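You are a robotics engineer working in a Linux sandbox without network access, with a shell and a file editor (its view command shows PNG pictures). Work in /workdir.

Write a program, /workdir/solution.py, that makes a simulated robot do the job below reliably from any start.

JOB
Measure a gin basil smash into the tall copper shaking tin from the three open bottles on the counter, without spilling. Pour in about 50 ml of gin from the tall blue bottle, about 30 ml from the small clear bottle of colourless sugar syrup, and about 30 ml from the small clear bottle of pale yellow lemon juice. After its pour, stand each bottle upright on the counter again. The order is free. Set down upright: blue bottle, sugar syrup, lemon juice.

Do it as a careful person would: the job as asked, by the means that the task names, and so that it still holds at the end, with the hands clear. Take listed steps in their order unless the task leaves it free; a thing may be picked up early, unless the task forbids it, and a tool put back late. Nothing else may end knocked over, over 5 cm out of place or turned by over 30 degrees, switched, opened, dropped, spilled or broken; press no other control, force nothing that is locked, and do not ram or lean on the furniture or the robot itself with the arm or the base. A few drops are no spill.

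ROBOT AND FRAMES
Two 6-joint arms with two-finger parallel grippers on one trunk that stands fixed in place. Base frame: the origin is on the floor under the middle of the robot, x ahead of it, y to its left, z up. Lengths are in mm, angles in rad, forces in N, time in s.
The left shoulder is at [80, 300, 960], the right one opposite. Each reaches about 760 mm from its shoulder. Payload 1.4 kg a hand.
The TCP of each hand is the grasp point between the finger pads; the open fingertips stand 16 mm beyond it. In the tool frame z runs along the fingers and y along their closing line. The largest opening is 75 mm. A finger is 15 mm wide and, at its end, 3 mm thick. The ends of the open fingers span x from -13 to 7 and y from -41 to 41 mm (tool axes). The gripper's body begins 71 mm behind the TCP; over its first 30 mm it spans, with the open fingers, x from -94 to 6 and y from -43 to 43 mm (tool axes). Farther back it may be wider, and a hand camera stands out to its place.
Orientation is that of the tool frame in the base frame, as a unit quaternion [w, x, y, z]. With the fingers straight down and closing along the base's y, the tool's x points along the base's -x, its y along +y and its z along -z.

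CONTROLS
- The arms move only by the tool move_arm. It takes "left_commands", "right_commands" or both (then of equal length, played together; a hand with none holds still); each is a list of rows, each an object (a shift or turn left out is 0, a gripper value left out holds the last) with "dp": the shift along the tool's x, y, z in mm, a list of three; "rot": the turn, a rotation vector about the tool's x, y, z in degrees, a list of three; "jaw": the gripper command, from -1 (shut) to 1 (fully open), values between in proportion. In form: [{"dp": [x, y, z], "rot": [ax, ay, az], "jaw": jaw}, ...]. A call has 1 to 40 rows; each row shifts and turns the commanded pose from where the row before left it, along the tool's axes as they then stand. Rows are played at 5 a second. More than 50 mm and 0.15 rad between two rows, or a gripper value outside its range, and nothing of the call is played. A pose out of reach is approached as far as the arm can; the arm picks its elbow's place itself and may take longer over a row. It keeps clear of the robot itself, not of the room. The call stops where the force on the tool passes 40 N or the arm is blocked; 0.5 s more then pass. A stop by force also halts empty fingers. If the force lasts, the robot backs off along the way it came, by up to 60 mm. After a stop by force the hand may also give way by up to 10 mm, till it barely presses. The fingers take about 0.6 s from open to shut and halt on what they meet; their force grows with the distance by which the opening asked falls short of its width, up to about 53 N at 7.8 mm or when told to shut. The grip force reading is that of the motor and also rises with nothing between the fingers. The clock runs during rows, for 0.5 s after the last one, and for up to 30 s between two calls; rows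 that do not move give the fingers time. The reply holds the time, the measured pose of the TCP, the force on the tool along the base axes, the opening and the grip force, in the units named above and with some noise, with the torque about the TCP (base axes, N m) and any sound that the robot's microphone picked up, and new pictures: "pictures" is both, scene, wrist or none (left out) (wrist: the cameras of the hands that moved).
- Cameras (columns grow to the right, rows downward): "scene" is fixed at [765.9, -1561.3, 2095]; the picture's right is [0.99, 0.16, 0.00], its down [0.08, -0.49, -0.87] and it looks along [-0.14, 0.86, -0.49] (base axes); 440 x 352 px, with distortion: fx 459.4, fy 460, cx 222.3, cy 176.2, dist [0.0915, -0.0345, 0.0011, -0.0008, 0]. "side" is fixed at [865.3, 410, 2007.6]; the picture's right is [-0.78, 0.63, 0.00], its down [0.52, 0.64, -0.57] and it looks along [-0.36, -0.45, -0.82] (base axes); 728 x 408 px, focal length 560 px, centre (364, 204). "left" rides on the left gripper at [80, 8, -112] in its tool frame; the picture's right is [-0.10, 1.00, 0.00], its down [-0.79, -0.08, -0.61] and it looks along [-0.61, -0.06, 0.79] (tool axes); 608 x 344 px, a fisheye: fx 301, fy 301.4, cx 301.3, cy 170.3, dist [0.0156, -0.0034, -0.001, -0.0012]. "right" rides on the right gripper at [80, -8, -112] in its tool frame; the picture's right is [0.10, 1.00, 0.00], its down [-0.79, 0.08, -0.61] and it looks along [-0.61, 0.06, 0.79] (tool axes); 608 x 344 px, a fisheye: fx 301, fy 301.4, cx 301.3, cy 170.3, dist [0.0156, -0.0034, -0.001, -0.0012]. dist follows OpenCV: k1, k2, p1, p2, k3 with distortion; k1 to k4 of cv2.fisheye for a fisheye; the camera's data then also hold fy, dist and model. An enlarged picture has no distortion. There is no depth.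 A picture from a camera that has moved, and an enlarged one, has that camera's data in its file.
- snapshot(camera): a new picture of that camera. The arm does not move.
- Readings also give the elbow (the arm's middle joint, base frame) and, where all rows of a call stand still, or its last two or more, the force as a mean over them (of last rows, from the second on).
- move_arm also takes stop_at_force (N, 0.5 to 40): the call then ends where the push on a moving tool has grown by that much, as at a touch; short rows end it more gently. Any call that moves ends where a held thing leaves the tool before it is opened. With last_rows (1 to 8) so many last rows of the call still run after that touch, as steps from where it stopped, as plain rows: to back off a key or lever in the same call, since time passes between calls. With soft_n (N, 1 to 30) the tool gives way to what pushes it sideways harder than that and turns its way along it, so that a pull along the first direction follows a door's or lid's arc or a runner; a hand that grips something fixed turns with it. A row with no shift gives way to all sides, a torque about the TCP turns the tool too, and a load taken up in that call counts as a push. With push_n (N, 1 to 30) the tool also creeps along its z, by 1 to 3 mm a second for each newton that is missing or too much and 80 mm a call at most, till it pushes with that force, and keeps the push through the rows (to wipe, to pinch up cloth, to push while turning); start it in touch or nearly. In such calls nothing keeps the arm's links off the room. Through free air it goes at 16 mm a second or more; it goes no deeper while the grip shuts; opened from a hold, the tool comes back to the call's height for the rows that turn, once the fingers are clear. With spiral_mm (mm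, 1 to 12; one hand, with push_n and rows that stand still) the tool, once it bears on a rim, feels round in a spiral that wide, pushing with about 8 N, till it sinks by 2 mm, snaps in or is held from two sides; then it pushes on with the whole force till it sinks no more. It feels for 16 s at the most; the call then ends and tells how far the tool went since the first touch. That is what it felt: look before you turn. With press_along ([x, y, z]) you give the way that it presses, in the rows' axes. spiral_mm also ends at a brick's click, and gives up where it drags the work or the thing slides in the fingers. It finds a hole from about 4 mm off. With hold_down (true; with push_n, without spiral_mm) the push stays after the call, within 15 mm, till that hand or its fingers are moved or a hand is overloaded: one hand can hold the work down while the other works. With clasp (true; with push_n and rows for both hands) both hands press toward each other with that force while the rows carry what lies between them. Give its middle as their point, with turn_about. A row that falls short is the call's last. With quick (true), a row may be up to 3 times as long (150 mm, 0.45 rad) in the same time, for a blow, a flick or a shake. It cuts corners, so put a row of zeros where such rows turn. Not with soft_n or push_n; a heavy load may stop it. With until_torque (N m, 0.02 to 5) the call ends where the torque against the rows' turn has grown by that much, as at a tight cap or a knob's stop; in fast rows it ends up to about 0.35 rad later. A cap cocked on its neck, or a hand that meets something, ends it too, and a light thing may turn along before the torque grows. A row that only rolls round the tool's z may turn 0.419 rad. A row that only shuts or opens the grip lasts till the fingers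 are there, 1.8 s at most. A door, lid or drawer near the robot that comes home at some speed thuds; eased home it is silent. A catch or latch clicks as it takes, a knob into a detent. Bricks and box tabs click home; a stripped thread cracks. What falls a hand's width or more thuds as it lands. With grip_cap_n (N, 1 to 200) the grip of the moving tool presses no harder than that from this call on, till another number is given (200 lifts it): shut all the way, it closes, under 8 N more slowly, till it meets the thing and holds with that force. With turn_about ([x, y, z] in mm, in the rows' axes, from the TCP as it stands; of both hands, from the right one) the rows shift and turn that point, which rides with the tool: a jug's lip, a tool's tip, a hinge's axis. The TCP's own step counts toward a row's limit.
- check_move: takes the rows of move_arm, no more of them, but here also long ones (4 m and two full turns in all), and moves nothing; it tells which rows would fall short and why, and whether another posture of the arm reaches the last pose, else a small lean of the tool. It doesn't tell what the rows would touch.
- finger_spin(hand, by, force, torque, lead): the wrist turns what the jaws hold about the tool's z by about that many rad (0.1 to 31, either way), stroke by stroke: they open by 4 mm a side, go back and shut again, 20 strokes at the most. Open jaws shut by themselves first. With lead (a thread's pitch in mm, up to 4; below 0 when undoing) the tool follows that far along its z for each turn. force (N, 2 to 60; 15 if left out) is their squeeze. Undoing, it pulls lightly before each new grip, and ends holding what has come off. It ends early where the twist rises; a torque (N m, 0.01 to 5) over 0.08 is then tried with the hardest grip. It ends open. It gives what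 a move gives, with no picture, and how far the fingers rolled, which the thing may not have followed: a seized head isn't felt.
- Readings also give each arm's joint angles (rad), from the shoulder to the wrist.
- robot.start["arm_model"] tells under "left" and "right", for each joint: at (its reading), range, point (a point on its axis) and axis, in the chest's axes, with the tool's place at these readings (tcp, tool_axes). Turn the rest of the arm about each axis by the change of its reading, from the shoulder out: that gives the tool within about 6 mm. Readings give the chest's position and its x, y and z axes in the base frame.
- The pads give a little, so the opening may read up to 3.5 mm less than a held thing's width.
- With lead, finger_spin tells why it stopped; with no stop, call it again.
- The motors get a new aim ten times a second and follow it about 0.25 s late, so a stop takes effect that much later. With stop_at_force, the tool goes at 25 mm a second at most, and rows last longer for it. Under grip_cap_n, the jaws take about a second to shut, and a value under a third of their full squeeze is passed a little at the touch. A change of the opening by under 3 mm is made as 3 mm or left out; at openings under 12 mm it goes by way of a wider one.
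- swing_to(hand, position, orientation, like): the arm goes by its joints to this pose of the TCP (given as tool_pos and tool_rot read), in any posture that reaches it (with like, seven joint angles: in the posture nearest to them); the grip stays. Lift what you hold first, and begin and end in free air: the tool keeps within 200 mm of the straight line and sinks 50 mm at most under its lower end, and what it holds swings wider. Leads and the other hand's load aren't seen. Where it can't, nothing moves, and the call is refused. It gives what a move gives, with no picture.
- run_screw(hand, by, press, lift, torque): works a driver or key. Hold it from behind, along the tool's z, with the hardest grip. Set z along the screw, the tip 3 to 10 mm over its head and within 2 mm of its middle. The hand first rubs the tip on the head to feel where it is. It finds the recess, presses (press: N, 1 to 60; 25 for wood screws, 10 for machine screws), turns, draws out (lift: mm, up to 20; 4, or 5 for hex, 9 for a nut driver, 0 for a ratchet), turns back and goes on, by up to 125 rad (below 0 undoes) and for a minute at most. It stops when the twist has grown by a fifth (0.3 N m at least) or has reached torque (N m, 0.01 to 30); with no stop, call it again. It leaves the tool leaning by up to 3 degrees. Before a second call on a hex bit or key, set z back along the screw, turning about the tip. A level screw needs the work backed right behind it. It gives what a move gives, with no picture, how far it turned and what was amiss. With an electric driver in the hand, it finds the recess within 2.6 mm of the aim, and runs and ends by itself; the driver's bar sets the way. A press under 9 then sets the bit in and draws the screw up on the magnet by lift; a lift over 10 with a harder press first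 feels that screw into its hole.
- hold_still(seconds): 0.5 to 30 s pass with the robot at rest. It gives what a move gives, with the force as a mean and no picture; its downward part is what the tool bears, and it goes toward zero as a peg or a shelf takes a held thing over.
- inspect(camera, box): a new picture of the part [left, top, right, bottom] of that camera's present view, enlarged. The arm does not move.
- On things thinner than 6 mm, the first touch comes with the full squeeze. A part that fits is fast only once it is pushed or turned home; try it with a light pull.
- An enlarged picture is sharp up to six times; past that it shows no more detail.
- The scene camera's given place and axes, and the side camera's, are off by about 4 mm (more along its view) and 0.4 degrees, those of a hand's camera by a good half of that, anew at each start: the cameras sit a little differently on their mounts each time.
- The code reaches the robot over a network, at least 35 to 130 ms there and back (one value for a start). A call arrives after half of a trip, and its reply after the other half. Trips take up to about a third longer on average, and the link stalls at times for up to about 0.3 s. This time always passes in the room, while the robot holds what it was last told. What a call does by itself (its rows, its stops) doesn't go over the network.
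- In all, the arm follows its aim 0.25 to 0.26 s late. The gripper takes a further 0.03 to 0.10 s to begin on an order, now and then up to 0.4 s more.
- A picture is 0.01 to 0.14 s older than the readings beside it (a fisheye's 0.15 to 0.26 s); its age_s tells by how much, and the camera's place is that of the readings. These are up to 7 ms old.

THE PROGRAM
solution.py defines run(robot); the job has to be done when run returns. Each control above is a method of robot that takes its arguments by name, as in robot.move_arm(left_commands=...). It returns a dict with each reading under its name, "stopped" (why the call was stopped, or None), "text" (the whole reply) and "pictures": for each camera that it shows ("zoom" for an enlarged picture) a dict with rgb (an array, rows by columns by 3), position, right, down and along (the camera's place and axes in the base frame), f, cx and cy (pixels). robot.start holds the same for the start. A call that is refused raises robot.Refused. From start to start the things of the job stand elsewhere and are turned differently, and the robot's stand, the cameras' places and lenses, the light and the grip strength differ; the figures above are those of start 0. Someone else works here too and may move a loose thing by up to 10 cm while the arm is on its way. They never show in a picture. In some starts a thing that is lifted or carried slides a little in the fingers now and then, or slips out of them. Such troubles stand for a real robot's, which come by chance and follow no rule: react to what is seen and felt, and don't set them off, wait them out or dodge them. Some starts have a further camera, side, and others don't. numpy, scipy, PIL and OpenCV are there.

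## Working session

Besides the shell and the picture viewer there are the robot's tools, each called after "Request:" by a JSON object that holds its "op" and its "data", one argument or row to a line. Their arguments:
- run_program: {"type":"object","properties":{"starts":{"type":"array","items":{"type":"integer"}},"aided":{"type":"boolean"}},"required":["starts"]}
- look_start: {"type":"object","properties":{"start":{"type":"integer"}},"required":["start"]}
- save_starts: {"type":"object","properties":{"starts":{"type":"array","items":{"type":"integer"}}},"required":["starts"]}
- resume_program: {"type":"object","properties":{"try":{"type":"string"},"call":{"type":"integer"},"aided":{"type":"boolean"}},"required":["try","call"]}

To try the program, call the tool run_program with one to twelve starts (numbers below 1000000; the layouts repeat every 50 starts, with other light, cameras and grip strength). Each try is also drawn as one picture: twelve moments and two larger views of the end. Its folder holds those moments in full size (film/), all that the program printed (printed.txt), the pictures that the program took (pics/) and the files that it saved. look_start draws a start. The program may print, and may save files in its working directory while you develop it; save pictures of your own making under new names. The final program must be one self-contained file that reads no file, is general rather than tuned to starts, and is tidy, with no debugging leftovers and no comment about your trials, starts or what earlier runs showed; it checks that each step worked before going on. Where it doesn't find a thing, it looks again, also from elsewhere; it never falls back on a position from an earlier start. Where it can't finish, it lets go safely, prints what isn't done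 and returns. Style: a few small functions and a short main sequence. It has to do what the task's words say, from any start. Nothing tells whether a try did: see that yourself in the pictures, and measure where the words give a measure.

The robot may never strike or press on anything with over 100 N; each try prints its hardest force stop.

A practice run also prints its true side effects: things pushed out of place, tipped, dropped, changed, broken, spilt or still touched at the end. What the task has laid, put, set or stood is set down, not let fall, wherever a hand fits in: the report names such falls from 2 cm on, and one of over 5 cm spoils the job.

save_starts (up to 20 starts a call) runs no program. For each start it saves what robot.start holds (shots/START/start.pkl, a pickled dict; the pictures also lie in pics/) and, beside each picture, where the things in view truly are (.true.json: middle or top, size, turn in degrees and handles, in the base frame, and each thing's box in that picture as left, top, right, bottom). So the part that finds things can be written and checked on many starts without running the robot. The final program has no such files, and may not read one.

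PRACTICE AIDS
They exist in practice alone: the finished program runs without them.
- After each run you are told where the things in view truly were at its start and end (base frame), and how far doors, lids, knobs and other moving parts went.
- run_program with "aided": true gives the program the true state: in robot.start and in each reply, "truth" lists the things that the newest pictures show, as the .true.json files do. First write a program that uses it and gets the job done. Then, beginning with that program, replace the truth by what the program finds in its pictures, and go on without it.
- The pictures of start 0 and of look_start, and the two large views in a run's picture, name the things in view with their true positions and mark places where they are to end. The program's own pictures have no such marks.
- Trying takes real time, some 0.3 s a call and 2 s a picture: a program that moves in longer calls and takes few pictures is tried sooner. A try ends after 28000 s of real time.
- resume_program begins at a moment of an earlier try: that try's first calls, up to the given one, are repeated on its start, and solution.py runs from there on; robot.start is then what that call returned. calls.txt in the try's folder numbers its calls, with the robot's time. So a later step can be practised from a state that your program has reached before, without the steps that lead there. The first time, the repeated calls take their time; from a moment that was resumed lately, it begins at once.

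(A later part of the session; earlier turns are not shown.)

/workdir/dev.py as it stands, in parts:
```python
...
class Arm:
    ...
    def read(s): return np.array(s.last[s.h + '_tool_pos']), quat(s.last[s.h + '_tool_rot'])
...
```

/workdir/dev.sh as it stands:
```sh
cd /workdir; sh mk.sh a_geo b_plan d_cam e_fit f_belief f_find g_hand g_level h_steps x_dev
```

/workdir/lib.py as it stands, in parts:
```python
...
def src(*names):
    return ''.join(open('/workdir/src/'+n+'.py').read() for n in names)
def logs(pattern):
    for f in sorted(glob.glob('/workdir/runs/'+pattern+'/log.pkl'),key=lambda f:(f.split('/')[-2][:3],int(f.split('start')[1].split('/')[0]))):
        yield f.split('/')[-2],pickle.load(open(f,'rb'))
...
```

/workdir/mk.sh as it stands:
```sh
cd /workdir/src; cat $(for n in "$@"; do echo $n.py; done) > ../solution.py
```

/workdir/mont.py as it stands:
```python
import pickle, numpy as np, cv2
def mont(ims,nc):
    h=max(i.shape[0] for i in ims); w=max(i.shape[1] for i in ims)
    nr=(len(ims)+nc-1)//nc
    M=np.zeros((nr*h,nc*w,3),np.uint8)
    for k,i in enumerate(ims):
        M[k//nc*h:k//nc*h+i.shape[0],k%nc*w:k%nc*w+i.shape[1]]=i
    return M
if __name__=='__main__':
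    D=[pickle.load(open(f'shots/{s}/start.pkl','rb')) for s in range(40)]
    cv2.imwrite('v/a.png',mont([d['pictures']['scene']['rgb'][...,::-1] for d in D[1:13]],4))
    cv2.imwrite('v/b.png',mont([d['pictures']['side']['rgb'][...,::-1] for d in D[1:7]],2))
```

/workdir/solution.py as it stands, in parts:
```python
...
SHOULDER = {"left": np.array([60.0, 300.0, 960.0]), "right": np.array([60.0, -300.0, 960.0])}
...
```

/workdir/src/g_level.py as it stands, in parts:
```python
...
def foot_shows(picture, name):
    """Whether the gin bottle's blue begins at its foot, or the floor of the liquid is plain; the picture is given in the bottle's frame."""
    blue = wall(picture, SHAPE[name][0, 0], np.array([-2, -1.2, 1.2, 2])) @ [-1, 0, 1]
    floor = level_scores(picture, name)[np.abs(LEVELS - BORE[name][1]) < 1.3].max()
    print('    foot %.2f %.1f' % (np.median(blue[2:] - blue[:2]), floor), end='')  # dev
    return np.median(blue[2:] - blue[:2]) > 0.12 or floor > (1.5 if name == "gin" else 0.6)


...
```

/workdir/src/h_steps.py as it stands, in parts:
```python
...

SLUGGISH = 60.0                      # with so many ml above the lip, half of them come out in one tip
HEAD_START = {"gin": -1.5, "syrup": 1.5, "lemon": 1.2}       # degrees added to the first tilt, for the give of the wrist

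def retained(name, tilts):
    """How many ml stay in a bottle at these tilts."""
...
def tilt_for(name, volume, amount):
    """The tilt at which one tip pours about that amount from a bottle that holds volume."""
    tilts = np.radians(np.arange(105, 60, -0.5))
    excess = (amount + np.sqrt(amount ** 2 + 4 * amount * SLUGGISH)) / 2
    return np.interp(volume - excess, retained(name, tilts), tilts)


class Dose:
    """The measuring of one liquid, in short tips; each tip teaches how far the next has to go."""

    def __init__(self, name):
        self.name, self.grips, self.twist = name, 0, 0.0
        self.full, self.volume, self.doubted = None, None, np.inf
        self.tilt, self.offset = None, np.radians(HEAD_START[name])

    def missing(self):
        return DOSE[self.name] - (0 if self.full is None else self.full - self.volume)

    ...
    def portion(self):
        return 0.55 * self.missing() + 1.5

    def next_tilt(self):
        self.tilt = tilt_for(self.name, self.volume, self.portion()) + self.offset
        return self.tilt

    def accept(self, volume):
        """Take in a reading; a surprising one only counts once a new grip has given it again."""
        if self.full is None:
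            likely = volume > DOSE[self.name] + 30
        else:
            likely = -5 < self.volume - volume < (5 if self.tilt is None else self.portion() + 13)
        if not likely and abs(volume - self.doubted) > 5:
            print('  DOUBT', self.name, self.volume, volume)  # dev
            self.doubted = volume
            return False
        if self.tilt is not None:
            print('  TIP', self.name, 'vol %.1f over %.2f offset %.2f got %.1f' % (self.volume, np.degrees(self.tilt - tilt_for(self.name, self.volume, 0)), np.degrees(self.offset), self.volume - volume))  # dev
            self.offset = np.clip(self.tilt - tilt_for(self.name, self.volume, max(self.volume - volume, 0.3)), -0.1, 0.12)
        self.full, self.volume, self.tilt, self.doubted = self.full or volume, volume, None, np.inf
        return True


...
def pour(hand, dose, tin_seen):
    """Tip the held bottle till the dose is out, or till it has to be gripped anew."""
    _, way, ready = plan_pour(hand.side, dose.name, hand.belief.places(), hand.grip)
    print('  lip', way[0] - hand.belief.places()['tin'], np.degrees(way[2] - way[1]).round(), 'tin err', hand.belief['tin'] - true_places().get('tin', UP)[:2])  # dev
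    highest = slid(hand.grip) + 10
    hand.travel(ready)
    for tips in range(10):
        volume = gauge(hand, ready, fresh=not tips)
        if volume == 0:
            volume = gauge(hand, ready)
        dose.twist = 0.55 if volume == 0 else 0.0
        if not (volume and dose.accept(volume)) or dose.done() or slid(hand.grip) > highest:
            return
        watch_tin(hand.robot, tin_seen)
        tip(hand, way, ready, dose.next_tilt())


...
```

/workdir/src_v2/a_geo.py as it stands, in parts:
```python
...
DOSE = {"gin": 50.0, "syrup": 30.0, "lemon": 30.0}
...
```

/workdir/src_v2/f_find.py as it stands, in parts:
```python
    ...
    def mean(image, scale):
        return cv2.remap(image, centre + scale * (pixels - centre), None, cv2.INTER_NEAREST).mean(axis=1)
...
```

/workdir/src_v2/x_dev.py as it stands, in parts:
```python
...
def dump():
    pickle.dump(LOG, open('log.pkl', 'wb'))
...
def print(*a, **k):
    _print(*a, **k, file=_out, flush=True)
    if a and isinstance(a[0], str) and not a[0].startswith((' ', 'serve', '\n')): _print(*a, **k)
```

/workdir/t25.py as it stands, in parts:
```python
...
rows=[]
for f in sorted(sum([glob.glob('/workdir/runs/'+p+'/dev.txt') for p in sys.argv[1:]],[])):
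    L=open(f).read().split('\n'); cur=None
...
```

```bash
cd /workdir; grep " gin " t19.txt | python3 -c "
import sys,re,numpy as np
for l in sys.stdin:
    ft=np.array(re.findall(r'foot (\S+) (\S+)',l),float)
    if len(ft) and ft[:,1].max()<1.6: print(l.strip())
"
```

```text
039_start3 gin 5   v=None z2 @75 r7.8 (old 53.8) gain 4.3 at 20 foot 0.11 0.2 foot 0.08 0.7 level 63.8 score 5.90/0.76
039_start6 gin 0 F v=214 z6 @55 r3.5 (old 85.8) gain 0.0 at 0 foot 0.41 1.3 foot 0.36 1.1 level 86.0 score 3.29/0.94
039_start6 gin 1   v=191 z6 @55 r4.1 (old 77.8) gain 0.1 at 20 foot 0.42 1.5 foot 0.41 1.1 level 77.8 score 3.74/0.91
039_start6 gin 2   v=174 z6 @55 r4.4 (old 71.6) gain 0.1 at 38 foot 0.42 1.2 foot 0.37 1.2 level 71.6 score 4.16/0.95
039_start6 gin 3   v=170 z6 @55 r3.9 (old 70.0) gain 0.0 at 0 foot 0.40 1.5 foot 0.36 1.3 level 70.2 score 3.25/0.83
039_start7 gin 0 F v=222 z6 @54 r3.7 (old 89.0) gain 1.8 at 14 foot 0.44 1.3 foot 0.37 0.7 level 89.0 score 2.92/0.79
039_start7 gin 1   v=213 z5 @54 r3.5 (old 85.6) gain 0.0 at 0 foot 0.46 1.1 foot 0.36 0.7 level 85.6 score 2.87/0.83
039_start7 gin 2   v=198 z6 @54 r1.7 (old 80.4) gain 0.1 at 2 foot 0.44 1.3 foot 0.10 0.9 level 80.4 score 2.25/1.29
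039_start10 gin 1   v=None z-0 @128 r1.8 (old 107.6) gain 0.0 at 0 foot 0.00 0.0 foot 0.00 0.0 level 58.6 score 1.05/0.59
039_start10 gin 5 F v=0 z0 @57 r1.3 (old 123.4) gain 0.0 at 0 foot 0.14 0.3 foot 0.12 1.2 level 100.6 score 0.48/0.37
039_start10 gin 6 F v=0 z1 @57 r1.4 (old 123.4) gain 0.0 at 0 foot 0.15 0.9 foot 0.14 1.0 level 62.6 score 0.60/0.44
039_start14 gin 0 F v=207 z5 @56 r2.5 (old 83.4) gain 0.0 at 0 foot 0.32 1.0 foot 0.32 1.2 level 83.4 score 2.34/0.92
039_start14 gin 2   v=166 z5 @56 r3.1 (old 68.6) gain 0.0 at 0 foot 0.32 1.0 foot 0.31 1.2 level 68.8 score 2.88/0.94
039_start14 gin 3   v=152 z5 @56 r3.5 (old 63.6) gain 0.0 at 0 foot 0.32 1.1 foot 0.33 1.0 level 63.6 score 2.93/0.83
```

```bash
cd /workdir; python3 - <<'EOF'
p='src/g_level.py'; s=open(p).read()
s=s.replace('''    return np.median(blue[2:] - blue[:2]) > 0.12 or floor > (1.5 if name == "gin" else 0.6)''','''    return floor > (1.5 if name == "gin" and np.median(blue[2:] - blue[:2]) < 0.12 else 0.55)''')
s=s.replace('''"""Whether the gin bottle's blue begins at its foot, or the floor of the liquid is plain; the picture is given in the bottle's frame."""''','''"""Whether the floor of the liquid is where it should be; the gin's may be faint if the blue begins at the foot."""''')
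open(p,'w').write(s)
EOF
cat > t26.py <<'EOF'
from lib import *
import re
exec(src('a_geo','b_plan'))
h=src('h_steps'); exec(h[h.index('SLUGGISH ='):h.index('class Dose')])
D={n:[] for n in DOSE}
for f in sorted(sum([glob.glob('/workdir/runs/'+p+'/dev.txt') for p in sys.argv[1:]],[])):
    seq=None
    for l in open(f):
        w=l.split()
        if l.startswith('serve'): seq=[]; D[w[1]].append(seq)
        if l.startswith('  TIP'): seq.append((float(w[3]),float(w[5]),float(w[9])))
pickle.dump(D,open('t26.pkl','wb'))
for n in DOSE:
  print(n)
  for S in (30,60,120,240):
    SLUGGISH=S; d=[]; first=[]
    for seq in D[n]:
        off=[np.degrees(tilt_for(n,v,0)-tilt_for(n,v,max(g,.3)))+o for v,o,g in seq]
        for a,b,x,y in zip(off,off[1:],seq,seq[1:]):
            if x[2]>1.5 and y[2]>1.5: d.append((b-a,x[2]))
        if seq and seq[0][2]>1.5: first.append(off[0])
    d=np.array(d); print(S,len(d),'step mean %.2f sd %.2f'%(d[:,0].mean(),d[:,0].std()),'slope vs amount',np.polyfit(d[:,1],d[:,0],1).round(3).tolist(),'first %.2f sd %.2f'%(np.mean(first),np.std(first)), np.percentile(d[:,0],[2,10,50,90,98]).round(2).tolist())
EOF
python3 t26.py '040*' '043*'
```

```text
gin
30 34 step mean -0.04 sd 0.29 slope vs amount [-0.02, 0.289] first -0.73 sd 0.67 [-0.61, -0.43, 0.0, 0.25, 0.58]
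60 34 step mean -0.01 sd 0.27 slope vs amount [-0.015, 0.235] first -1.02 sd 0.72 [-0.57, -0.36, 0.04, 0.23, 0.57]
120 34 step mean 0.02 sd 0.28 slope vs amount [-0.008, 0.149] first -1.46 sd 0.79 [-0.58, -0.3, 0.01, 0.32, 0.55]
240 34 step mean 0.07 sd 0.36 slope vs amount [0.003, 0.012] first -2.12 sd 0.92 [-0.59, -0.33, 0.07, 0.47, 0.74]
syrup
30 30 step mean -0.02 sd 0.27 slope vs amount [-0.02, 0.193] first 2.86 sd 0.47 [-0.44, -0.29, -0.06, 0.24, 0.66]
60 30 step mean 0.06 sd 0.28 slope vs amount [0.006, -0.005] first 2.32 sd 0.58 [-0.41, -0.21, 0.06, 0.33, 0.76]
120 30 step mean 0.20 sd 0.46 slope vs amount [0.05, -0.337] first 1.50 sd 0.76 [-0.79, -0.43, 0.24, 0.75, 0.99]
240 30 step mean 0.42 sd 0.92 slope vs amount [0.128, -0.96] first 0.25 sd 1.09 [-1.56, -0.92, 0.43, 1.46, 1.86]
lemon
30 27 step mean -0.05 sd 0.27 slope vs amount [-0.002, -0.033] first 2.20 sd 0.32 [-0.63, -0.31, -0.08, 0.29, 0.54]
60 27 step mean 0.06 sd 0.33 slope vs amount [0.017, -0.133] first 1.60 sd 0.39 [-0.68, -0.19, 0.02, 0.39, 0.64]
120 27 step mean 0.24 sd 0.49 slope vs amount [0.048, -0.307] first 0.69 sd 0.54 [-0.77, -0.3, 0.2, 0.79, 1.13]
240 27 step mean 0.55 sd 0.86 slope vs amount [0.107, -0.671] first -0.74 sd 0.88 [-1.17, -0.31, 0.31, 1.74, 2.05]
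```

```bash
cd /workdir; cat > t27.py <<'EOF'
from lib import *
exec(src('a_geo','b_plan'))
h=src('h_steps'); exec(h[h.index('SLUGGISH ='):h.index('class Dose')])
rng=np.random.default_rng(0)
TT=np.radians(np.arange(105,60,-.25)); RET={n:retained(n,TT) for n in DOSE}
def tf(n,v,a,S=60):
    ex=(a+np.sqrt(a*a+4*a*S))/2; return np.interp(v-ex,RET[n],TT)
def sim(n,k,c,thr,head,gain=1,N=3000):
    out=[];tips=[]
    for _ in range(N):
        v0=rng.uniform(150,250) if n=='gin' else rng.uniform(85,130); v=v0
        mu,sd={'gin':(-1.2,.8),'syrup':(2.3,.6),'lemon':(1.6,.45)}[n]
        true=np.radians(rng.normal(mu,sd)); off=np.radians(head)
        rd=lambda: v+rng.standard_t(4)*.7
        full=vol=rd(); t=0
        while DOSE[n]-(full-vol)>=thr*DOSE[n] and t<14:
            tilt=tf(n,vol,k*(DOSE[n]-(full-vol))+c)+off
            eff=tilt-true-np.radians(rng.standard_t(4)*.13); ex=max(v-np.interp(-eff,-TT,RET[n]),0); v-=ex*ex/(ex+60)
            new=rd(); o=tilt-tf(n,vol,max(vol-new,.3)); off=o if t==0 else off+gain*(o-off); vol=new; t+=1
        out.append(v0-v); tips.append(t)
    e=np.array(out)-DOSE[n]
    print(n,k,c,thr,head,gain,'mean %.1f sd %.1f'%(e.mean(),e.std()),'p>10%% %.3f p>15%% %.3f p>20%% %.3f'%tuple((abs(e)>x*DOSE[n]).mean() for x in (.1,.15,.2)),'tips %.1f'%np.mean(tips))
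for n,head in (('gin',-1.5),('lemon',1.2),('syrup',1.7)):
  for k,c,thr in ((.55,1.5,.06),(.55,1.5,.08),(.5,1,.06),(.5,.5,.06),(.45,1,.06),(.45,1,.05)):
    for gain in (1,.6): sim(n,k,c,thr,head,gain)
EOF
python3 t27.py
```

```text
gin 0.55 1.5 0.06 -1.5 1 mean 1.4 sd 4.7 p>10% 0.150 p>15% 0.079 p>20% 0.047 tips 3.2
gin 0.55 1.5 0.06 -1.5 0.6 mean 1.2 sd 4.7 p>10% 0.127 p>15% 0.064 p>20% 0.042 tips 3.3
gin 0.55 1.5 0.08 -1.5 1 mean 0.9 sd 4.9 p>10% 0.151 p>15% 0.079 p>20% 0.050 tips 3.0
gin 0.55 1.5 0.08 -1.5 0.6 mean 0.3 sd 4.8 p>10% 0.127 p>15% 0.054 p>20% 0.036 tips 3.1
gin 0.5 1 0.06 -1.5 1 mean 1.0 sd 4.5 p>10% 0.128 p>15% 0.063 p>20% 0.039 tips 3.7
gin 0.5 1 0.06 -1.5 0.6 mean 0.5 sd 4.6 p>10% 0.091 p>15% 0.051 p>20% 0.033 tips 3.8
gin 0.5 0.5 0.06 -1.5 1 mean 0.6 sd 4.5 p>10% 0.115 p>15% 0.058 p>20% 0.034 tips 3.9
gin 0.5 0.5 0.06 -1.5 0.6 mean 0.1 sd 3.9 p>10% 0.086 p>15% 0.036 p>20% 0.023 tips 4.0
gin 0.45 1 0.06 -1.5 1 mean 0.6 sd 4.1 p>10% 0.101 p>15% 0.049 p>20% 0.031 tips 4.1
gin 0.45 1 0.06 -1.5 0.6 mean 0.2 sd 4.3 p>10% 0.071 p>15% 0.032 p>20% 0.022 tips 4.2
gin 0.45 1 0.05 -1.5 1 mean 1.0 sd 4.1 p>10% 0.108 p>15% 0.056 p>20% 0.033 tips 4.2
gin 0.45 1 0.05 -1.5 0.6 mean 0.6 sd 3.8 p>10% 0.085 p>15% 0.048 p>20% 0.027 tips 4.3
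lemon 0.55 1.5 0.06 1.2 1 mean 0.4 sd 2.1 p>10% 0.135 p>15% 0.041 p>20% 0.013 tips 3.2
lemon 0.55 1.5 0.06 1.2 0.6 mean 0.1 sd 1.9 p>10% 0.095 p>15% 0.018 p>20% 0.005 tips 3.2
lemon 0.55 1.5 0.08 1.2 1 mean -0.1 sd 2.2 p>10% 0.150 p>15% 0.048 p>20% 0.017 tips 3.0
lemon 0.55 1.5 0.08 1.2 0.6 mean -0.3 sd 1.9 p>10% 0.110 p>15% 0.029 p>20% 0.008 tips 3.1
lemon 0.5 1 0.06 1.2 1 mean 0.1 sd 2.0 p>10% 0.119 p>15% 0.028 p>20% 0.010 tips 3.7
lemon 0.5 1 0.06 1.2 0.6 mean -0.2 sd 1.8 p>10% 0.084 p>15% 0.017 p>20% 0.004 tips 3.8
lemon 0.5 0.5 0.06 1.2 1 mean -0.2 sd 1.9 p>10% 0.091 p>15% 0.023 p>20% 0.006 tips 4.1
lemon 0.5 0.5 0.06 1.2 0.6 mean -0.5 sd 1.6 p>10% 0.073 p>15% 0.013 p>20% 0.003 tips 4.1
lemon 0.45 1 0.06 1.2 1 mean 0.0 sd 1.9 p>10% 0.109 p>15% 0.024 p>20% 0.007 tips 4.1
lemon 0.45 1 0.06 1.2 0.6 mean -0.3 sd 1.7 p>10% 0.076 p>15% 0.015 p>20% 0.004 tips 4.1
lemon 0.45 1 0.05 1.2 1 mean 0.2 sd 2.0 p>10% 0.102 p>15% 0.030 p>20% 0.008 tips 4.2
lemon 0.45 1 0.05 1.2 0.6 mean -0.1 sd 1.7 p>10% 0.068 p>15% 0.015 p>20% 0.004 tips 4.2
syrup 0.55 1.5 0.06 1.7 1 mean 0.4 sd 2.1 p>10% 0.133 p>15% 0.047 p>20% 0.014 tips 3.2
syrup 0.55 1.5 0.06 1.7 0.6 mean 0.1 sd 1.9 p>10% 0.099 p>15% 0.024 p>20% 0.007 tips 3.3
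syrup 0.55 1.5 0.08 1.7 1 mean -0.0 sd 2.2 p>10% 0.144 p>15% 0.038 p>20% 0.015 tips 3.1
syrup 0.55 1.5 0.08 1.7 0.6 mean -0.3 sd 2.0 p>10% 0.113 p>15% 0.023 p>20% 0.008 tips 3.1
syrup 0.5 1 0.06 1.7 1 mean 0.1 sd 2.1 p>10% 0.119 p>15% 0.035 p>20% 0.011 tips 3.8
syrup 0.5 1 0.06 1.7 0.6 mean -0.3 sd 1.7 p>10% 0.079 p>15% 0.016 p>20% 0.004 tips 3.8
syrup 0.5 0.5 0.06 1.7 1 mean -0.2 sd 1.9 p>10% 0.101 p>15% 0.024 p>20% 0.007 tips 4.1
syrup 0.5 0.5 0.06 1.7 0.6 mean -0.5 sd 1.7 p>10% 0.084 p>15% 0.017 p>20% 0.005 tips 4.2
syrup 0.45 1 0.06 1.7 1 mean 0.0 sd 2.0 p>10% 0.122 p>15% 0.032 p>20% 0.008 tips 4.2
syrup 0.45 1 0.06 1.7 0.6 mean -0.3 sd 1.7 p>10% 0.074 p>15% 0.015 p>20% 0.004 tips 4.3
syrup 0.45 1 0.05 1.7 1 mean 0.2 sd 1.9 p>10% 0.099 p>15% 0.029 p>20% 0.008 tips 4.3
syrup 0.45 1 0.05 1.7 0.6 mean -0.1 sd 1.7 p>10% 0.064 p>15% 0.014 p>20% 0.004 tips 4.3
```

```bash
cd /workdir; python3 - <<'EOF'
s=open('t27.py').read()
s=s[:s.index("for n,head in")]
s=s.replace("off=o if t==0 else off+gain*(o-off)","off=o if (full-vol<3 ) else off+gain*(o-off)")
s+='''
for n,heads in (('gin',(-1.5,-2,-2.4)),('lemon',(1.2,)),('syrup',(1.7,))):
 for head in heads:
  for k,c,thr in ((.5,1,.06),(.45,1,.06),(.4,1,.06),(.4,1,.05)):
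    for gain in (1,.6,.4): sim(n,k,c,thr,head,gain)
'''
open('t28.py','w').write(s)
EOF
python3 t28.py
```

```text
gin 0.5 1 0.06 -1.5 1 mean 0.8 sd 4.1 p>10% 0.116 p>15% 0.053 p>20% 0.028 tips 3.7
gin 0.5 1 0.06 -1.5 0.6 mean 0.5 sd 4.3 p>10% 0.096 p>15% 0.049 p>20% 0.032 tips 3.8
gin 0.5 1 0.06 -1.5 0.4 mean 0.4 sd 4.3 p>10% 0.087 p>15% 0.046 p>20% 0.031 tips 3.8
gin 0.45 1 0.06 -1.5 1 mean 0.6 sd 4.0 p>10% 0.097 p>15% 0.047 p>20% 0.026 tips 4.1
gin 0.45 1 0.06 -1.5 0.6 mean 0.2 sd 3.8 p>10% 0.081 p>15% 0.037 p>20% 0.022 tips 4.2
gin 0.45 1 0.06 -1.5 0.4 mean 0.1 sd 4.0 p>10% 0.083 p>15% 0.039 p>20% 0.022 tips 4.3
gin 0.4 1 0.06 -1.5 1 mean 0.2 sd 3.7 p>10% 0.089 p>15% 0.039 p>20% 0.021 tips 4.6
gin 0.4 1 0.06 -1.5 0.6 mean -0.2 sd 3.4 p>10% 0.071 p>15% 0.026 p>20% 0.015 tips 4.7
gin 0.4 1 0.06 -1.5 0.4 mean -0.2 sd 3.8 p>10% 0.071 p>15% 0.029 p>20% 0.018 tips 4.7
gin 0.4 1 0.05 -1.5 1 mean 0.7 sd 3.9 p>10% 0.094 p>15% 0.045 p>20% 0.026 tips 4.7
gin 0.4 1 0.05 -1.5 0.6 mean 0.4 sd 3.7 p>10% 0.076 p>15% 0.032 p>20% 0.023 tips 4.8
gin 0.4 1 0.05 -1.5 0.4 mean 0.2 sd 3.9 p>10% 0.065 p>15% 0.034 p>20% 0.021 tips 4.9
gin 0.5 1 0.06 -2 1 mean 0.5 sd 3.5 p>10% 0.094 p>15% 0.039 p>20% 0.017 tips 4.2
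gin 0.5 1 0.06 -2 0.6 mean -0.0 sd 3.1 p>10% 0.067 p>15% 0.024 p>20% 0.012 tips 4.3
gin 0.5 1 0.06 -2 0.4 mean -0.2 sd 3.0 p>10% 0.062 p>15% 0.023 p>20% 0.009 tips 4.4
gin 0.45 1 0.06 -2 1 mean 0.2 sd 3.3 p>10% 0.084 p>15% 0.030 p>20% 0.014 tips 4.7
gin 0.45 1 0.06 -2 0.6 mean -0.2 sd 3.0 p>10% 0.059 p>15% 0.022 p>20% 0.013 tips 4.7
gin 0.45 1 0.06 -2 0.4 mean -0.3 sd 3.1 p>10% 0.063 p>15% 0.022 p>20% 0.013 tips 4.8
gin 0.4 1 0.06 -2 1 mean 0.0 sd 3.6 p>10% 0.078 p>15% 0.029 p>20% 0.013 tips 5.2
gin 0.4 1 0.06 -2 0.6 mean -0.4 sd 3.0 p>10% 0.047 p>15% 0.016 p>20% 0.009 tips 5.4
gin 0.4 1 0.06 -2 0.4 mean -0.5 sd 3.1 p>10% 0.057 p>15% 0.020 p>20% 0.010 tips 5.4
gin 0.4 1 0.05 -2 1 mean 0.4 sd 3.1 p>10% 0.079 p>15% 0.030 p>20% 0.012 tips 5.3
gin 0.4 1 0.05 -2 0.6 mean 0.1 sd 2.9 p>10% 0.058 p>15% 0.019 p>20% 0.012 tips 5.4
gin 0.4 1 0.05 -2 0.4 mean -0.2 sd 2.8 p>10% 0.048 p>15% 0.016 p>20% 0.008 tips 5.6
gin 0.5 1 0.06 -2.4 1 mean 0.4 sd 3.5 p>10% 0.094 p>15% 0.035 p>20% 0.018 tips 4.5
gin 0.5 1 0.06 -2.4 0.6 mean -0.1 sd 3.0 p>10% 0.061 p>15% 0.021 p>20% 0.010 tips 4.6
gin 0.5 1 0.06 -2.4 0.4 mean -0.3 sd 2.8 p>10% 0.054 p>15% 0.016 p>20% 0.007 tips 4.8
gin 0.45 1 0.06 -2.4 1 mean 0.1 sd 3.1 p>10% 0.066 p>15% 0.021 p>20% 0.010 tips 5.0
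gin 0.45 1 0.06 -2.4 0.6 mean -0.3 sd 2.9 p>10% 0.059 p>15% 0.018 p>20% 0.009 tips 5.2
gin 0.45 1 0.06 -2.4 0.4 mean -0.5 sd 2.8 p>10% 0.052 p>15% 0.013 p>20% 0.005 tips 5.3
gin 0.4 1 0.06 -2.4 1 mean 0.0 sd 3.2 p>10% 0.072 p>15% 0.027 p>20% 0.015 tips 5.6
gin 0.4 1 0.06 -2.4 0.6 mean -0.5 sd 3.0 p>10% 0.047 p>15% 0.015 p>20% 0.008 tips 5.7
gin 0.4 1 0.06 -2.4 0.4 mean -0.5 sd 3.1 p>10% 0.043 p>15% 0.015 p>20% 0.007 tips 5.8
gin 0.4 1 0.05 -2.4 1 mean 0.2 sd 2.9 p>10% 0.068 p>15% 0.024 p>20% 0.007 tips 5.8
gin 0.4 1 0.05 -2.4 0.6 mean -0.0 sd 3.0 p>10% 0.053 p>15% 0.019 p>20% 0.010 tips 5.8
gin 0.4 1 0.05 -2.4 0.4 mean -0.2 sd 2.7 p>10% 0.046 p>15% 0.016 p>20% 0.008 tips 6.0
lemon 0.5 1 0.06 1.2 1 mean 0.1 sd 2.0 p>10% 0.110 p>15% 0.035 p>20% 0.012 tips 3.7
lemon 0.5 1 0.06 1.2 0.6 mean -0.2 sd 1.8 p>10% 0.076 p>15% 0.019 p>20% 0.006 tips 3.8
lemon 0.5 1 0.06 1.2 0.4 mean -0.3 sd 1.6 p>10% 0.065 p>15% 0.012 p>20% 0.002 tips 3.8
lemon 0.45 1 0.06 1.2 1 mean -0.0 sd 2.0 p>10% 0.108 p>15% 0.026 p>20% 0.007 tips 4.1
lemon 0.45 1 0.06 1.2 0.6 mean -0.3 sd 1.7 p>10% 0.075 p>15% 0.016 p>20% 0.005 tips 4.2
lemon 0.45 1 0.06 1.2 0.4 mean -0.4 sd 1.7 p>10% 0.069 p>15% 0.016 p>20% 0.005 tips 4.2
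lemon 0.4 1 0.06 1.2 1 mean -0.1 sd 2.0 p>10% 0.108 p>15% 0.026 p>20% 0.009 tips 4.5
lemon 0.4 1 0.06 1.2 0.6 mean -0.4 sd 1.7 p>10% 0.077 p>15% 0.016 p>20% 0.005 tips 4.6
lemon 0.4 1 0.06 1.2 0.4 mean -0.5 sd 1.6 p>10% 0.068 p>15% 0.011 p>20% 0.003 tips 4.6
lemon 0.4 1 0.05 1.2 1 mean 0.2 sd 1.9 p>10% 0.091 p>15% 0.021 p>20% 0.006 tips 4.7
lemon 0.4 1 0.05 1.2 0.6 mean -0.1 sd 1.7 p>10% 0.063 p>15% 0.014 p>20% 0.005 tips 4.7
lemon 0.4 1 0.05 1.2 0.4 mean -0.3 sd 1.6 p>10% 0.056 p>15% 0.013 p>20% 0.004 tips 4.8
syrup 0.5 1 0.06 1.7 1 mean 0.0 sd 2.0 p>10% 0.114 p>15% 0.030 p>20% 0.012 tips 3.8
syrup 0.5 1 0.06 1.7 0.6 mean -0.2 sd 1.7 p>10% 0.080 p>15% 0.014 p>20% 0.005 tips 3.9
syrup 0.5 1 0.06 1.7 0.4 mean -0.3 sd 1.7 p>10% 0.072 p>15% 0.016 p>20% 0.003 tips 3.9
syrup 0.45 1 0.06 1.7 1 mean 0.0 sd 2.0 p>10% 0.114 p>15% 0.028 p>20% 0.009 tips 4.2
syrup 0.45 1 0.06 1.7 0.6 mean -0.3 sd 1.8 p>10% 0.084 p>15% 0.016 p>20% 0.006 tips 4.3
syrup 0.45 1 0.06 1.7 0.4 mean -0.4 sd 1.7 p>10% 0.075 p>15% 0.014 p>20% 0.005 tips 4.3
syrup 0.4 1 0.06 1.7 1 mean -0.1 sd 1.8 p>10% 0.091 p>15% 0.019 p>20% 0.005 tips 4.6
syrup 0.4 1 0.06 1.7 0.6 mean -0.4 sd 1.7 p>10% 0.079 p>15% 0.015 p>20% 0.004 tips 4.7
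syrup 0.4 1 0.06 1.7 0.4 mean -0.4 sd 1.6 p>10% 0.069 p>15% 0.014 p>20% 0.003 tips 4.7
syrup 0.4 1 0.05 1.7 1 mean 0.1 sd 1.9 p>10% 0.099 p>15% 0.029 p>20% 0.007 tips 4.7
syrup 0.4 1 0.05 1.7 0.6 mean -0.1 sd 1.7 p>10% 0.067 p>15% 0.016 p>20% 0.005 tips 4.8
syrup 0.4 1 0.05 1.7 0.4 mean -0.3 sd 1.6 p>10% 0.060 p>15% 0.009 p>20% 0.001 tips 4.9
```

```bash
cd /workdir; python3 - <<'EOF'
s=open('t27.py').read()
s=s[:s.index("for n,head in")]
s=s.replace("off=o if t==0 else off+gain*(o-off)","off=min(o,off+gain*(o-off))").replace("N=3000","N=6000")
s+='''
for n,heads in (('gin',(-1.8,-2.2)),('lemon',(1.2,1.5)),('syrup',(1.7,2))):
 for head in heads:
  for k,c,thr in ((.55,1.5,.06),(.5,1,.06),):
    for gain in (.8,.6): sim(n,k,c,thr,head,gain)
'''
open('t28.py','w').write(s)
EOF
python3 t28.py
```

```text
gin 0.55 1.5 0.06 -1.8 0.8 mean 0.9 sd 4.2 p>10% 0.114 p>15% 0.048 p>20% 0.027 tips 3.8
gin 0.55 1.5 0.06 -1.8 0.6 mean 0.4 sd 3.7 p>10% 0.081 p>15% 0.038 p>20% 0.023 tips 4.2
gin 0.5 1 0.06 -1.8 0.8 mean 0.2 sd 3.6 p>10% 0.085 p>15% 0.035 p>20% 0.017 tips 4.3
gin 0.5 1 0.06 -1.8 0.6 mean -0.0 sd 3.4 p>10% 0.070 p>15% 0.030 p>20% 0.017 tips 4.8
gin 0.55 1.5 0.06 -2.2 0.8 mean 0.5 sd 3.7 p>10% 0.098 p>15% 0.038 p>20% 0.018 tips 4.2
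gin 0.55 1.5 0.06 -2.2 0.6 mean 0.3 sd 3.4 p>10% 0.077 p>15% 0.030 p>20% 0.015 tips 4.8
gin 0.5 1 0.06 -2.2 0.8 mean 0.1 sd 3.2 p>10% 0.071 p>15% 0.025 p>20% 0.013 tips 4.8
gin 0.5 1 0.06 -2.2 0.6 mean -0.2 sd 3.0 p>10% 0.059 p>15% 0.018 p>20% 0.009 tips 5.4
lemon 0.55 1.5 0.06 1.2 0.8 mean 0.2 sd 2.0 p>10% 0.120 p>15% 0.031 p>20% 0.011 tips 3.3
lemon 0.55 1.5 0.06 1.2 0.6 mean 0.0 sd 1.8 p>10% 0.090 p>15% 0.017 p>20% 0.005 tips 3.5
lemon 0.5 1 0.06 1.2 0.8 mean -0.1 sd 1.9 p>10% 0.094 p>15% 0.022 p>20% 0.007 tips 3.9
lemon 0.5 1 0.06 1.2 0.6 mean -0.2 sd 1.8 p>10% 0.075 p>15% 0.019 p>20% 0.005 tips 4.1
lemon 0.55 1.5 0.06 1.5 0.8 mean 0.2 sd 2.0 p>10% 0.111 p>15% 0.029 p>20% 0.009 tips 3.1
lemon 0.55 1.5 0.06 1.5 0.6 mean 0.1 sd 1.9 p>10% 0.089 p>15% 0.022 p>20% 0.008 tips 3.2
lemon 0.5 1 0.06 1.5 0.8 mean -0.1 sd 1.9 p>10% 0.092 p>15% 0.020 p>20% 0.006 tips 3.6
lemon 0.5 1 0.06 1.5 0.6 mean -0.3 sd 1.8 p>10% 0.075 p>15% 0.017 p>20% 0.004 tips 3.8
syrup 0.55 1.5 0.06 1.7 0.8 mean 0.2 sd 2.0 p>10% 0.115 p>15% 0.034 p>20% 0.011 tips 3.4
syrup 0.55 1.5 0.06 1.7 0.6 mean 0.0 sd 1.9 p>10% 0.090 p>15% 0.021 p>20% 0.006 tips 3.7
syrup 0.5 1 0.06 1.7 0.8 mean -0.1 sd 1.9 p>10% 0.092 p>15% 0.022 p>20% 0.006 tips 4.0
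syrup 0.5 1 0.06 1.7 0.6 mean -0.3 sd 1.7 p>10% 0.081 p>15% 0.017 p>20% 0.004 tips 4.3
syrup 0.55 1.5 0.06 2 0.8 mean 0.2 sd 2.0 p>10% 0.113 p>15% 0.030 p>20% 0.011 tips 3.2
syrup 0.55 1.5 0.06 2 0.6 mean 0.0 sd 1.9 p>10% 0.094 p>15% 0.021 p>20% 0.006 tips 3.4
syrup 0.5 1 0.06 2 0.8 mean -0.1 sd 1.8 p>10% 0.092 p>15% 0.023 p>20% 0.006 tips 3.8
syrup 0.5 1 0.06 2 0.6 mean -0.3 sd 1.7 p>10% 0.079 p>15% 0.016 p>20% 0.004 tips 4.0
```

```bash
cd /workdir/src; python3 - <<'EOF'
p='h_steps.py'; s=open(p).read()
s=s.replace('HEAD_START = {"gin": -1.5, "syrup": 1.5, "lemon": 1.2}','HEAD_START = {"gin": -2.2, "syrup": 2.0, "lemon": 1.4}')
s=s.replace('''        self.tilt, self.offset = None, np.radians(HEAD_START[name])
''','''        self.side, self.tilt, self.offsets = None, None, dict.fromkeys(SHOULDER, np.radians(HEAD_START[name]))
''')
s=s.replace("0.55 * self.missing() + 1.5","0.5 * self.missing() + 1")
s=s.replace('''    def next_tilt(self):
        self.tilt = tilt_for(self.name, self.volume, self.portion()) + self.offset
''','''    def next_tilt(self, side):
        self.side, self.tilt = side, tilt_for(self.name, self.volume, self.portion()) + self.offsets[side]
''')
s=s.replace("np.degrees(self.offset), self.volume - volume))","np.degrees(self.offsets[self.side]), self.volume - volume))")
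s=s.replace('''            self.offset = np.clip(self.tilt - tilt_for(self.name, self.volume, max(self.volume - volume, 0.3)), -0.1, 0.12)
''','''            change = self.tilt - tilt_for(self.name, self.volume, max(self.volume - volume, 0.3)) - self.offsets[self.side]
            self.offsets[self.side] = np.clip(self.offsets[self.side] + min(change, 0.7 * change), -0.1, 0.12)
''')
s=s.replace("dose.next_tilt())","dose.next_tilt(hand.side))")
s=s.replace("for tips in range(10):","for tips in range(14):")
open(p,'w').write(s)
EOF
cd ..; sh dev.sh; python3 -c "import ast;ast.parse(open('solution.py').read())"
```

```text
(no output)
```

Request:
{"op": "run_program", "data": {
  "starts": [24,26,27,28,29,30,31,32,33,34,35,36],
  "aided": true
}}

```text
start 24: the program ran to its end; ended at 711 s after 337 calls; force stops 4, the hardest at 40 N; side effects: none; picture: runs/045_start24/film.png
truly, at the start (base frame, mm): gin bottle middle [483.0, 122.0, 1080.0], turned 143.0 degrees; copper tin middle [672.0, 4.0, 1028.0], turned 89.0 degrees; sugar syrup bottle middle [513.0, -137.0, 1038.0], turned 41.0 degrees; lemon juice bottle middle [553.0, 225.0, 1038.0], turned -116.0 degrees; spring strainer middle [500.0, -802.0, 950.0], turned -90.0 degrees; double rocks glass middle [700.0, -360.0, 1014.0], turned -90.0 degrees
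truly, at the end (base frame, mm): gin bottle middle [451.0, -8.0, 1080.0], turned 127.0 degrees; copper tin middle [672.0, 4.0, 1028.0], turned 89.0 degrees; sugar syrup bottle middle [499.0, -143.0, 1038.0], turned 47.0 degrees; lemon juice bottle middle [547.0, 220.0, 1038.0], turned -175.0 degrees; double rocks glass middle [700.0, -360.0, 1014.0], turned -90.0 degrees
Trouble: stopped (right hand): the force on the tool passed its limit at 40 N (the readings are from after the stop); the commanded pose is now the measured one
Trouble: stopped (right hand): the force on the tool passed its limit at 40 N (the readings are from after the stop); the commanded pose is now the measured one
gin: 50 of 50 ml poured 
syrup: 31 of 30 ml poured 
lemon: 29 of 30 ml poured

start 26: the program ran to its end; ended at 500 s after 225 calls; force stops 0; side effects: none; picture: runs/045_start26/film.png
truly, at the start (base frame, mm): gin bottle middle [533.0, -105.0, 1080.0], turned -17.0 degrees; copper tin middle [659.0, 32.0, 1028.0], turned -82.0 degrees; mixing counter top [740.0, -550.0, 940.0], turned -90.0 degrees; sugar syrup bottle middle [662.0, -153.0, 1038.0], turned -112.0 degrees; lemon juice bottle middle [552.0, 26.0, 1038.0], turned -86.0 degrees; lemon juicer middle [740.0, 330.0, 973.0], turned -90.0 degrees
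truly, at the end (base frame, mm): gin bottle middle [442.0, -18.0, 1080.0], turned -22.0 degrees; copper tin middle [659.0, 32.0, 1028.0], turned -82.0 degrees; mixing counter top [740.0, -550.0, 940.0], turned -90.0 degrees; sugar syrup bottle middle [658.0, -151.0, 1038.0], turned -111.0 degrees; lemon juice bottle middle [524.0, 61.0, 1038.0], turned -73.0 degrees; double rocks glass middle [700.0, -460.0, 1014.0], turned -90.0 degrees
gin: 48 of 50 ml poured 
syrup: 28 of 30 ml poured 
lemon: 29 of 30 ml poured

start 27: the program ran to its end; ended at 488 s after 226 calls; force stops 0; side effects: none; picture: runs/045_start27/film.png
truly, at the start (base frame, mm): gin bottle middle [453.0, 78.0, 1080.0], turned -64.0 degrees; copper tin middle [652.0, -49.0, 1028.0], turned -111.0 degrees; mixing counter top [740.0, -500.0, 940.0], turned -90.0 degrees; sugar syrup bottle middle [528.0, -211.0, 1038.0], turned -21.0 degrees; lemon juice bottle middle [578.0, 244.0, 1038.0], turned -19.0 degrees; lemon juicer middle [740.0, 380.0, 973.0], turned -90.0 degrees
truly, at the end (base frame, mm): gin bottle middle [441.0, -14.0, 1080.0], turned -71.0 degrees; copper tin middle [652.0, -49.0, 1028.0], turned -111.0 degrees; mixing counter top [740.0, -500.0, 940.0], turned -90.0 degrees; sugar syrup bottle middle [525.0, -212.0, 1038.0], turned -21.0 degrees; lemon juice bottle middle [574.0, 242.0, 1038.0], turned -20.0 degrees; double rocks glass middle [700.0, -410.0, 1014.0], turned -90.0 degrees
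truly, parts that move: top counter drawer slides from 0 (shut) to 400 (open) mm: 0 at the start, 0 to 0 on the way, 0 at the end
gin: 48 of 50 ml poured 
syrup: 28 of 30 ml poured 
lemon: 29 of 30 ml poured

start 28: the program ran to its end; ended at 641 s after 299 calls; force stops 0; side effects: none; picture: runs/045_start28/film.png
truly, at the start (base frame, mm): gin bottle middle [460.0, -48.0, 1080.0], turned -140.0 degrees; copper tin middle [634.0, 25.0, 1028.0], turned 19.0 degrees; mixing counter top [740.0, -500.0, 940.0], turned -90.0 degrees; sugar syrup bottle middle [502.0, -225.0, 1038.0], turned -162.0 degrees; lemon juice bottle middle [577.0, 196.0, 1038.0], turned -79.0 degrees; lemon juicer middle [740.0, 380.0, 973.0], turned -90.0 degrees
truly, at the end (base frame, mm): gin bottle middle [437.0, -7.0, 1080.0], turned -136.0 degrees; copper tin middle [634.0, 25.0, 1028.0], turned 19.0 degrees; mixing counter top [740.0, -500.0, 940.0], turned -90.0 degrees; sugar syrup bottle middle [499.0, -226.0, 1038.0], turned -162.0 degrees; lemon juice bottle middle [562.0, 192.0, 1038.0], turned 162.0 degrees; double rocks glass middle [700.0, -410.0, 1014.0], turned -90.0 degrees
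gin: 52 of 50 ml poured 
syrup: 28 of 30 ml poured 
lemon: 29 of 30 ml poured

start 29: the program ran to its end; ended at 530 s after 231 calls; force stops 0; side effects: none; picture: runs/045_start29/film.png
truly, at the start (base frame, mm): gin bottle middle [547.0, 8.0, 1080.0], turned 8.0 degrees; copper tin middle [674.0, -48.0, 1028.0], turned -38.0 degrees; mixing counter top [740.0, -500.0, 940.0], turned -90.0 degrees; sugar syrup bottle middle [595.0, -163.0, 1038.0], turned -114.0 degrees; lemon juice bottle middle [574.0, 192.0, 1038.0], turned -164.0 degrees
truly, at the end (base frame, mm): gin bottle middle [433.0, -19.0, 1080.0], turned 0.0 degrees; copper tin middle [674.0, -48.0, 1028.0], turned -38.0 degrees; mixing counter top [740.0, -500.0, 940.0], turned -90.0 degrees; sugar syrup bottle middle [592.0, -160.0, 1038.0], turned -113.0 degrees; lemon juice bottle middle [571.0, 189.0, 1038.0], turned -165.0 degrees; double rocks glass middle [700.0, -410.0, 1014.0], turned -90.0 degrees
gin: 54 of 50 ml poured 
syrup: 29 of 30 ml poured 
lemon: 30 of 30 ml poured

start 30: the program ran to its end; ended at 602 s after 270 calls; force stops 0; side effects: none; picture: runs/045_start30/film.png
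truly, at the start (base frame, mm): gin bottle middle [442.0, -80.0, 1080.0], turned -42.0 degrees; copper tin middle [663.0, -51.0, 1028.0], turned 140.0 degrees; mixing counter top [690.0, -550.0, 940.0], turned -90.0 degrees; sugar syrup bottle middle [653.0, -196.0, 1038.0], turned -88.0 degrees; lemon juice bottle middle [552.0, 103.0, 1038.0], turned -63.0 degrees; lemon juicer middle [690.0, 330.0, 973.0], turned -90.0 degrees; double rocks glass middle [650.0, -460.0, 1014.0], turned -90.0 degrees; drip grate top [668.0, -535.0, 962.0], turned -90.0 degrees
truly, at the end (base frame, mm): gin bottle middle [443.0, -74.0, 1080.0], turned -46.0 degrees; copper tin middle [663.0, -51.0, 1028.0], turned 140.0 degrees; mixing counter top [690.0, -550.0, 940.0], turned -90.0 degrees; sugar syrup bottle middle [520.0, -321.0, 1038.0], turned -162.0 degrees; lemon juice bottle middle [440.0, -244.0, 1038.0], turned -143.0 degrees; double rocks glass middle [650.0, -460.0, 1014.0], turned -90.0 degrees; lemon juicer middle [690.0, 330.0, 973.0], turned -90.0 degrees; drip grate top [668.0, -535.0, 962.0], turned -90.0 degrees
gin: 47 of 50 ml poured 
syrup: 29 of 30 ml poured 
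lemon: 29 of 30 ml poured

start 31: the program ran to its end; ended at 632 s after 275 calls; force stops 0; side effects: none; picture: runs/045_start31/film.png
truly, at the start (base frame, mm): gin bottle middle [448.0, -148.0, 1080.0], turned -3.0 degrees; copper tin middle [640.0, -75.0, 1028.0], turned 62.0 degrees; mixing counter top [740.0, -600.0, 940.0], turned -90.0 degrees; sugar syrup bottle middle [661.0, -269.0, 1038.0], turned -93.0 degrees; lemon juice bottle middle [603.0, 183.0, 1038.0], turned 179.0 degrees; lemon juicer middle [740.0, 280.0, 973.0], turned -90.0 degrees
truly, at the end (base frame, mm): gin bottle middle [438.0, -165.0, 1080.0], turned -7.0 degrees; copper tin middle [640.0, -75.0, 1028.0], turned 62.0 degrees; mixing counter top [740.0, -600.0, 940.0], turned -90.0 degrees; sugar syrup bottle middle [434.0, -316.0, 1038.0], turned -171.0 degrees; lemon juice bottle middle [600.0, 181.0, 1038.0], turned 179.0 degrees
gin: 48 of 50 ml poured 
syrup: 29 of 30 ml poured 
lemon: 30 of 30 ml poured

start 32: the program ran to its end; ended at 567 s after 268 calls; force stops 0; side effects: none; picture: runs/045_start32/film.png
truly, at the start (base frame, mm): gin bottle middle [428.0, -56.0, 1080.0], turned 126.0 degrees; copper tin middle [695.0, 14.0, 1028.0], turned 1.0 degrees; mixing counter top [740.0, -500.0, 940.0], turned -90.0 degrees; sugar syrup bottle middle [530.0, -202.0, 1038.0], turned 116.0 degrees; lemon juice bottle middle [635.0, 130.0, 1038.0], turned 50.0 degrees; lemon juicer middle [740.0, 380.0, 973.0], turned -90.0 degrees
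truly, at the end (base frame, mm): gin bottle middle [524.0, 62.0, 1080.0], turned 141.0 degrees; copper tin middle [695.0, 14.0, 1028.0], turned 1.0 degrees; mixing counter top [740.0, -500.0, 940.0], turned -90.0 degrees; sugar syrup bottle middle [527.0, -200.0, 1038.0], turned 118.0 degrees; lemon juice bottle middle [519.0, 218.0, 1038.0], turned 27.0 degrees; double rocks glass middle [700.0, -410.0, 1014.0], turned -90.0 degrees
gin: 53 of 50 ml poured 
syrup: 31 of 30 ml poured 
lemon: 29 of 30 ml poured

start 33: the program ran to its end; ended at 547 s after 253 calls; force stops 0; side effects: none; picture: runs/045_start33/film.png
truly, at the start (base frame, mm): gin bottle middle [499.0, 34.0, 1080.0], turned 141.0 degrees; copper tin middle [726.0, -107.0, 1028.0], turned 72.0 degrees; sugar syrup bottle middle [515.0, -196.0, 1038.0], turned 17.0 degrees; lemon juice bottle middle [596.0, 199.0, 1038.0], turned 27.0 degrees; lemon juicer middle [740.0, 280.0, 973.0], turned -90.0 degrees
truly, at the end (base frame, mm): gin bottle middle [495.0, 36.0, 1080.0], turned 140.0 degrees; copper tin middle [726.0, -107.0, 1028.0], turned 72.0 degrees; mixing counter top [740.0, -600.0, 940.0], turned -90.0 degrees; sugar syrup bottle middle [516.0, -198.0, 1038.0], turned 17.0 degrees; lemon juice bottle middle [452.0, 215.0, 1038.0], turned 42.0 degrees
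gin: 49 of 50 ml poured 
syrup: 30 of 30 ml poured 
lemon: 29 of 30 ml poured

start 34: the program ran to its end; ended at 501 s after 228 calls; force stops 0; side effects: none; picture: runs/045_start34/film.png
truly, at the start (base frame, mm): gin bottle middle [391.0, -90.0, 1080.0], turned -142.0 degrees; copper tin middle [680.0, -81.0, 1028.0], turned -108.0 degrees; mixing counter top [690.0, -550.0, 940.0], turned -90.0 degrees; sugar syrup bottle middle [520.0, -255.0, 1038.0], turned 70.0 degrees; lemon juice bottle middle [609.0, 64.0, 1038.0], turned -165.0 degrees; lemon juicer middle [690.0, 330.0, 973.0], turned -90.0 degrees; double rocks glass middle [650.0, -460.0, 1014.0], turned -90.0 degrees; drip grate top [668.0, -535.0, 962.0], turned -90.0 degrees
truly, at the end (base frame, mm): gin bottle middle [445.0, 138.0, 1080.0], turned -116.0 degrees; copper tin middle [680.0, -81.0, 1028.0], turned -108.0 degrees; mixing counter top [690.0, -550.0, 940.0], turned -90.0 degrees; sugar syrup bottle middle [519.0, -256.0, 1038.0], turned 70.0 degrees; lemon juice bottle middle [611.0, 67.0, 1038.0], turned -167.0 degrees; double rocks glass middle [650.0, -460.0, 1014.0], turned -90.0 degrees; lemon juicer middle [690.0, 330.0, 973.0], turned -90.0 degrees; drip grate top [668.0, -535.0, 962.0], turned -90.0 degrees
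gin: 49 of 50 ml poured 
syrup: 29 of 30 ml poured 
lemon: 31 of 30 ml poured

start 35: the program ran to its end; ended at 645 s after 303 calls; force stops 0; side effects: none; picture: runs/045_start35/film.png
truly, at the start (base frame, mm): gin bottle middle [487.0, 128.0, 1080.0], turned 77.0 degrees; copper tin middle [665.0, -55.0, 1028.0], turned -166.0 degrees; sugar syrup bottle middle [453.0, -86.0, 1038.0], turned 127.0 degrees; lemon juice bottle middle [540.0, 237.0, 1038.0], turned -75.0 degrees; lemon juicer middle [690.0, 380.0, 973.0], turned -90.0 degrees; double rocks glass middle [650.0, -410.0, 1014.0], turned -90.0 degrees; spring strainer middle [450.0, -852.0, 950.0], turned -90.0 degrees
truly, at the end (base frame, mm): gin bottle middle [521.0, -170.0, 1080.0], turned 57.0 degrees; copper tin middle [665.0, -55.0, 1028.0], turned -166.0 degrees; mixing counter top [690.0, -500.0, 940.0], turned -90.0 degrees; sugar syrup bottle middle [519.0, -12.0, 1038.0], turned 137.0 degrees; lemon juice bottle middle [521.0, 231.0, 1038.0], turned 155.0 degrees; double rocks glass middle [650.0, -410.0, 1014.0], turned -90.0 degrees; lemon juicer middle [690.0, 380.0, 973.0], turned -90.0 degrees; drip grate top [668.0, -485.0, 962.0], turned -90.0 degrees
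gin: 49 of 50 ml poured 
syrup: 28 of 30 ml poured 
lemon: 29 of 30 ml poured

start 36: the program ran to its end; ended at 916 s after 424 calls; force stops 0; side effects: none; picture: runs/045_start36/film.png
truly, at the start (base frame, mm): gin bottle middle [416.0, 80.0, 1080.0], turned -16.0 degrees; copper tin middle [655.0, 18.0, 1028.0], turned 130.0 degrees; mixing counter top [740.0, -500.0, 940.0], turned -90.0 degrees; sugar syrup bottle middle [625.0, -129.0, 1038.0], turned 180.0 degrees; lemon juice bottle middle [715.0, 162.0, 1038.0], turned -146.0 degrees; lemon juicer middle [740.0, 380.0, 973.0], turned -90.0 degrees
truly, at the end (base frame, mm): gin bottle middle [431.0, 68.0, 1080.0], turned -2.0 degrees; copper tin middle [655.0, 18.0, 1028.0], turned 130.0 degrees; mixing counter top [740.0, -500.0, 940.0], turned -90.0 degrees; sugar syrup bottle middle [614.0, -128.0, 1038.0], turned 175.0 degrees; lemon juice bottle middle [507.0, 297.0, 1038.0], turned -161.0 degrees; double rocks glass middle [700.0, -410.0, 1014.0], turned -90.0 degrees
gin: 64 of 50 ml poured 
syrup: 29 of 30 ml poured 
lemon: 29 of 30 ml poured
```

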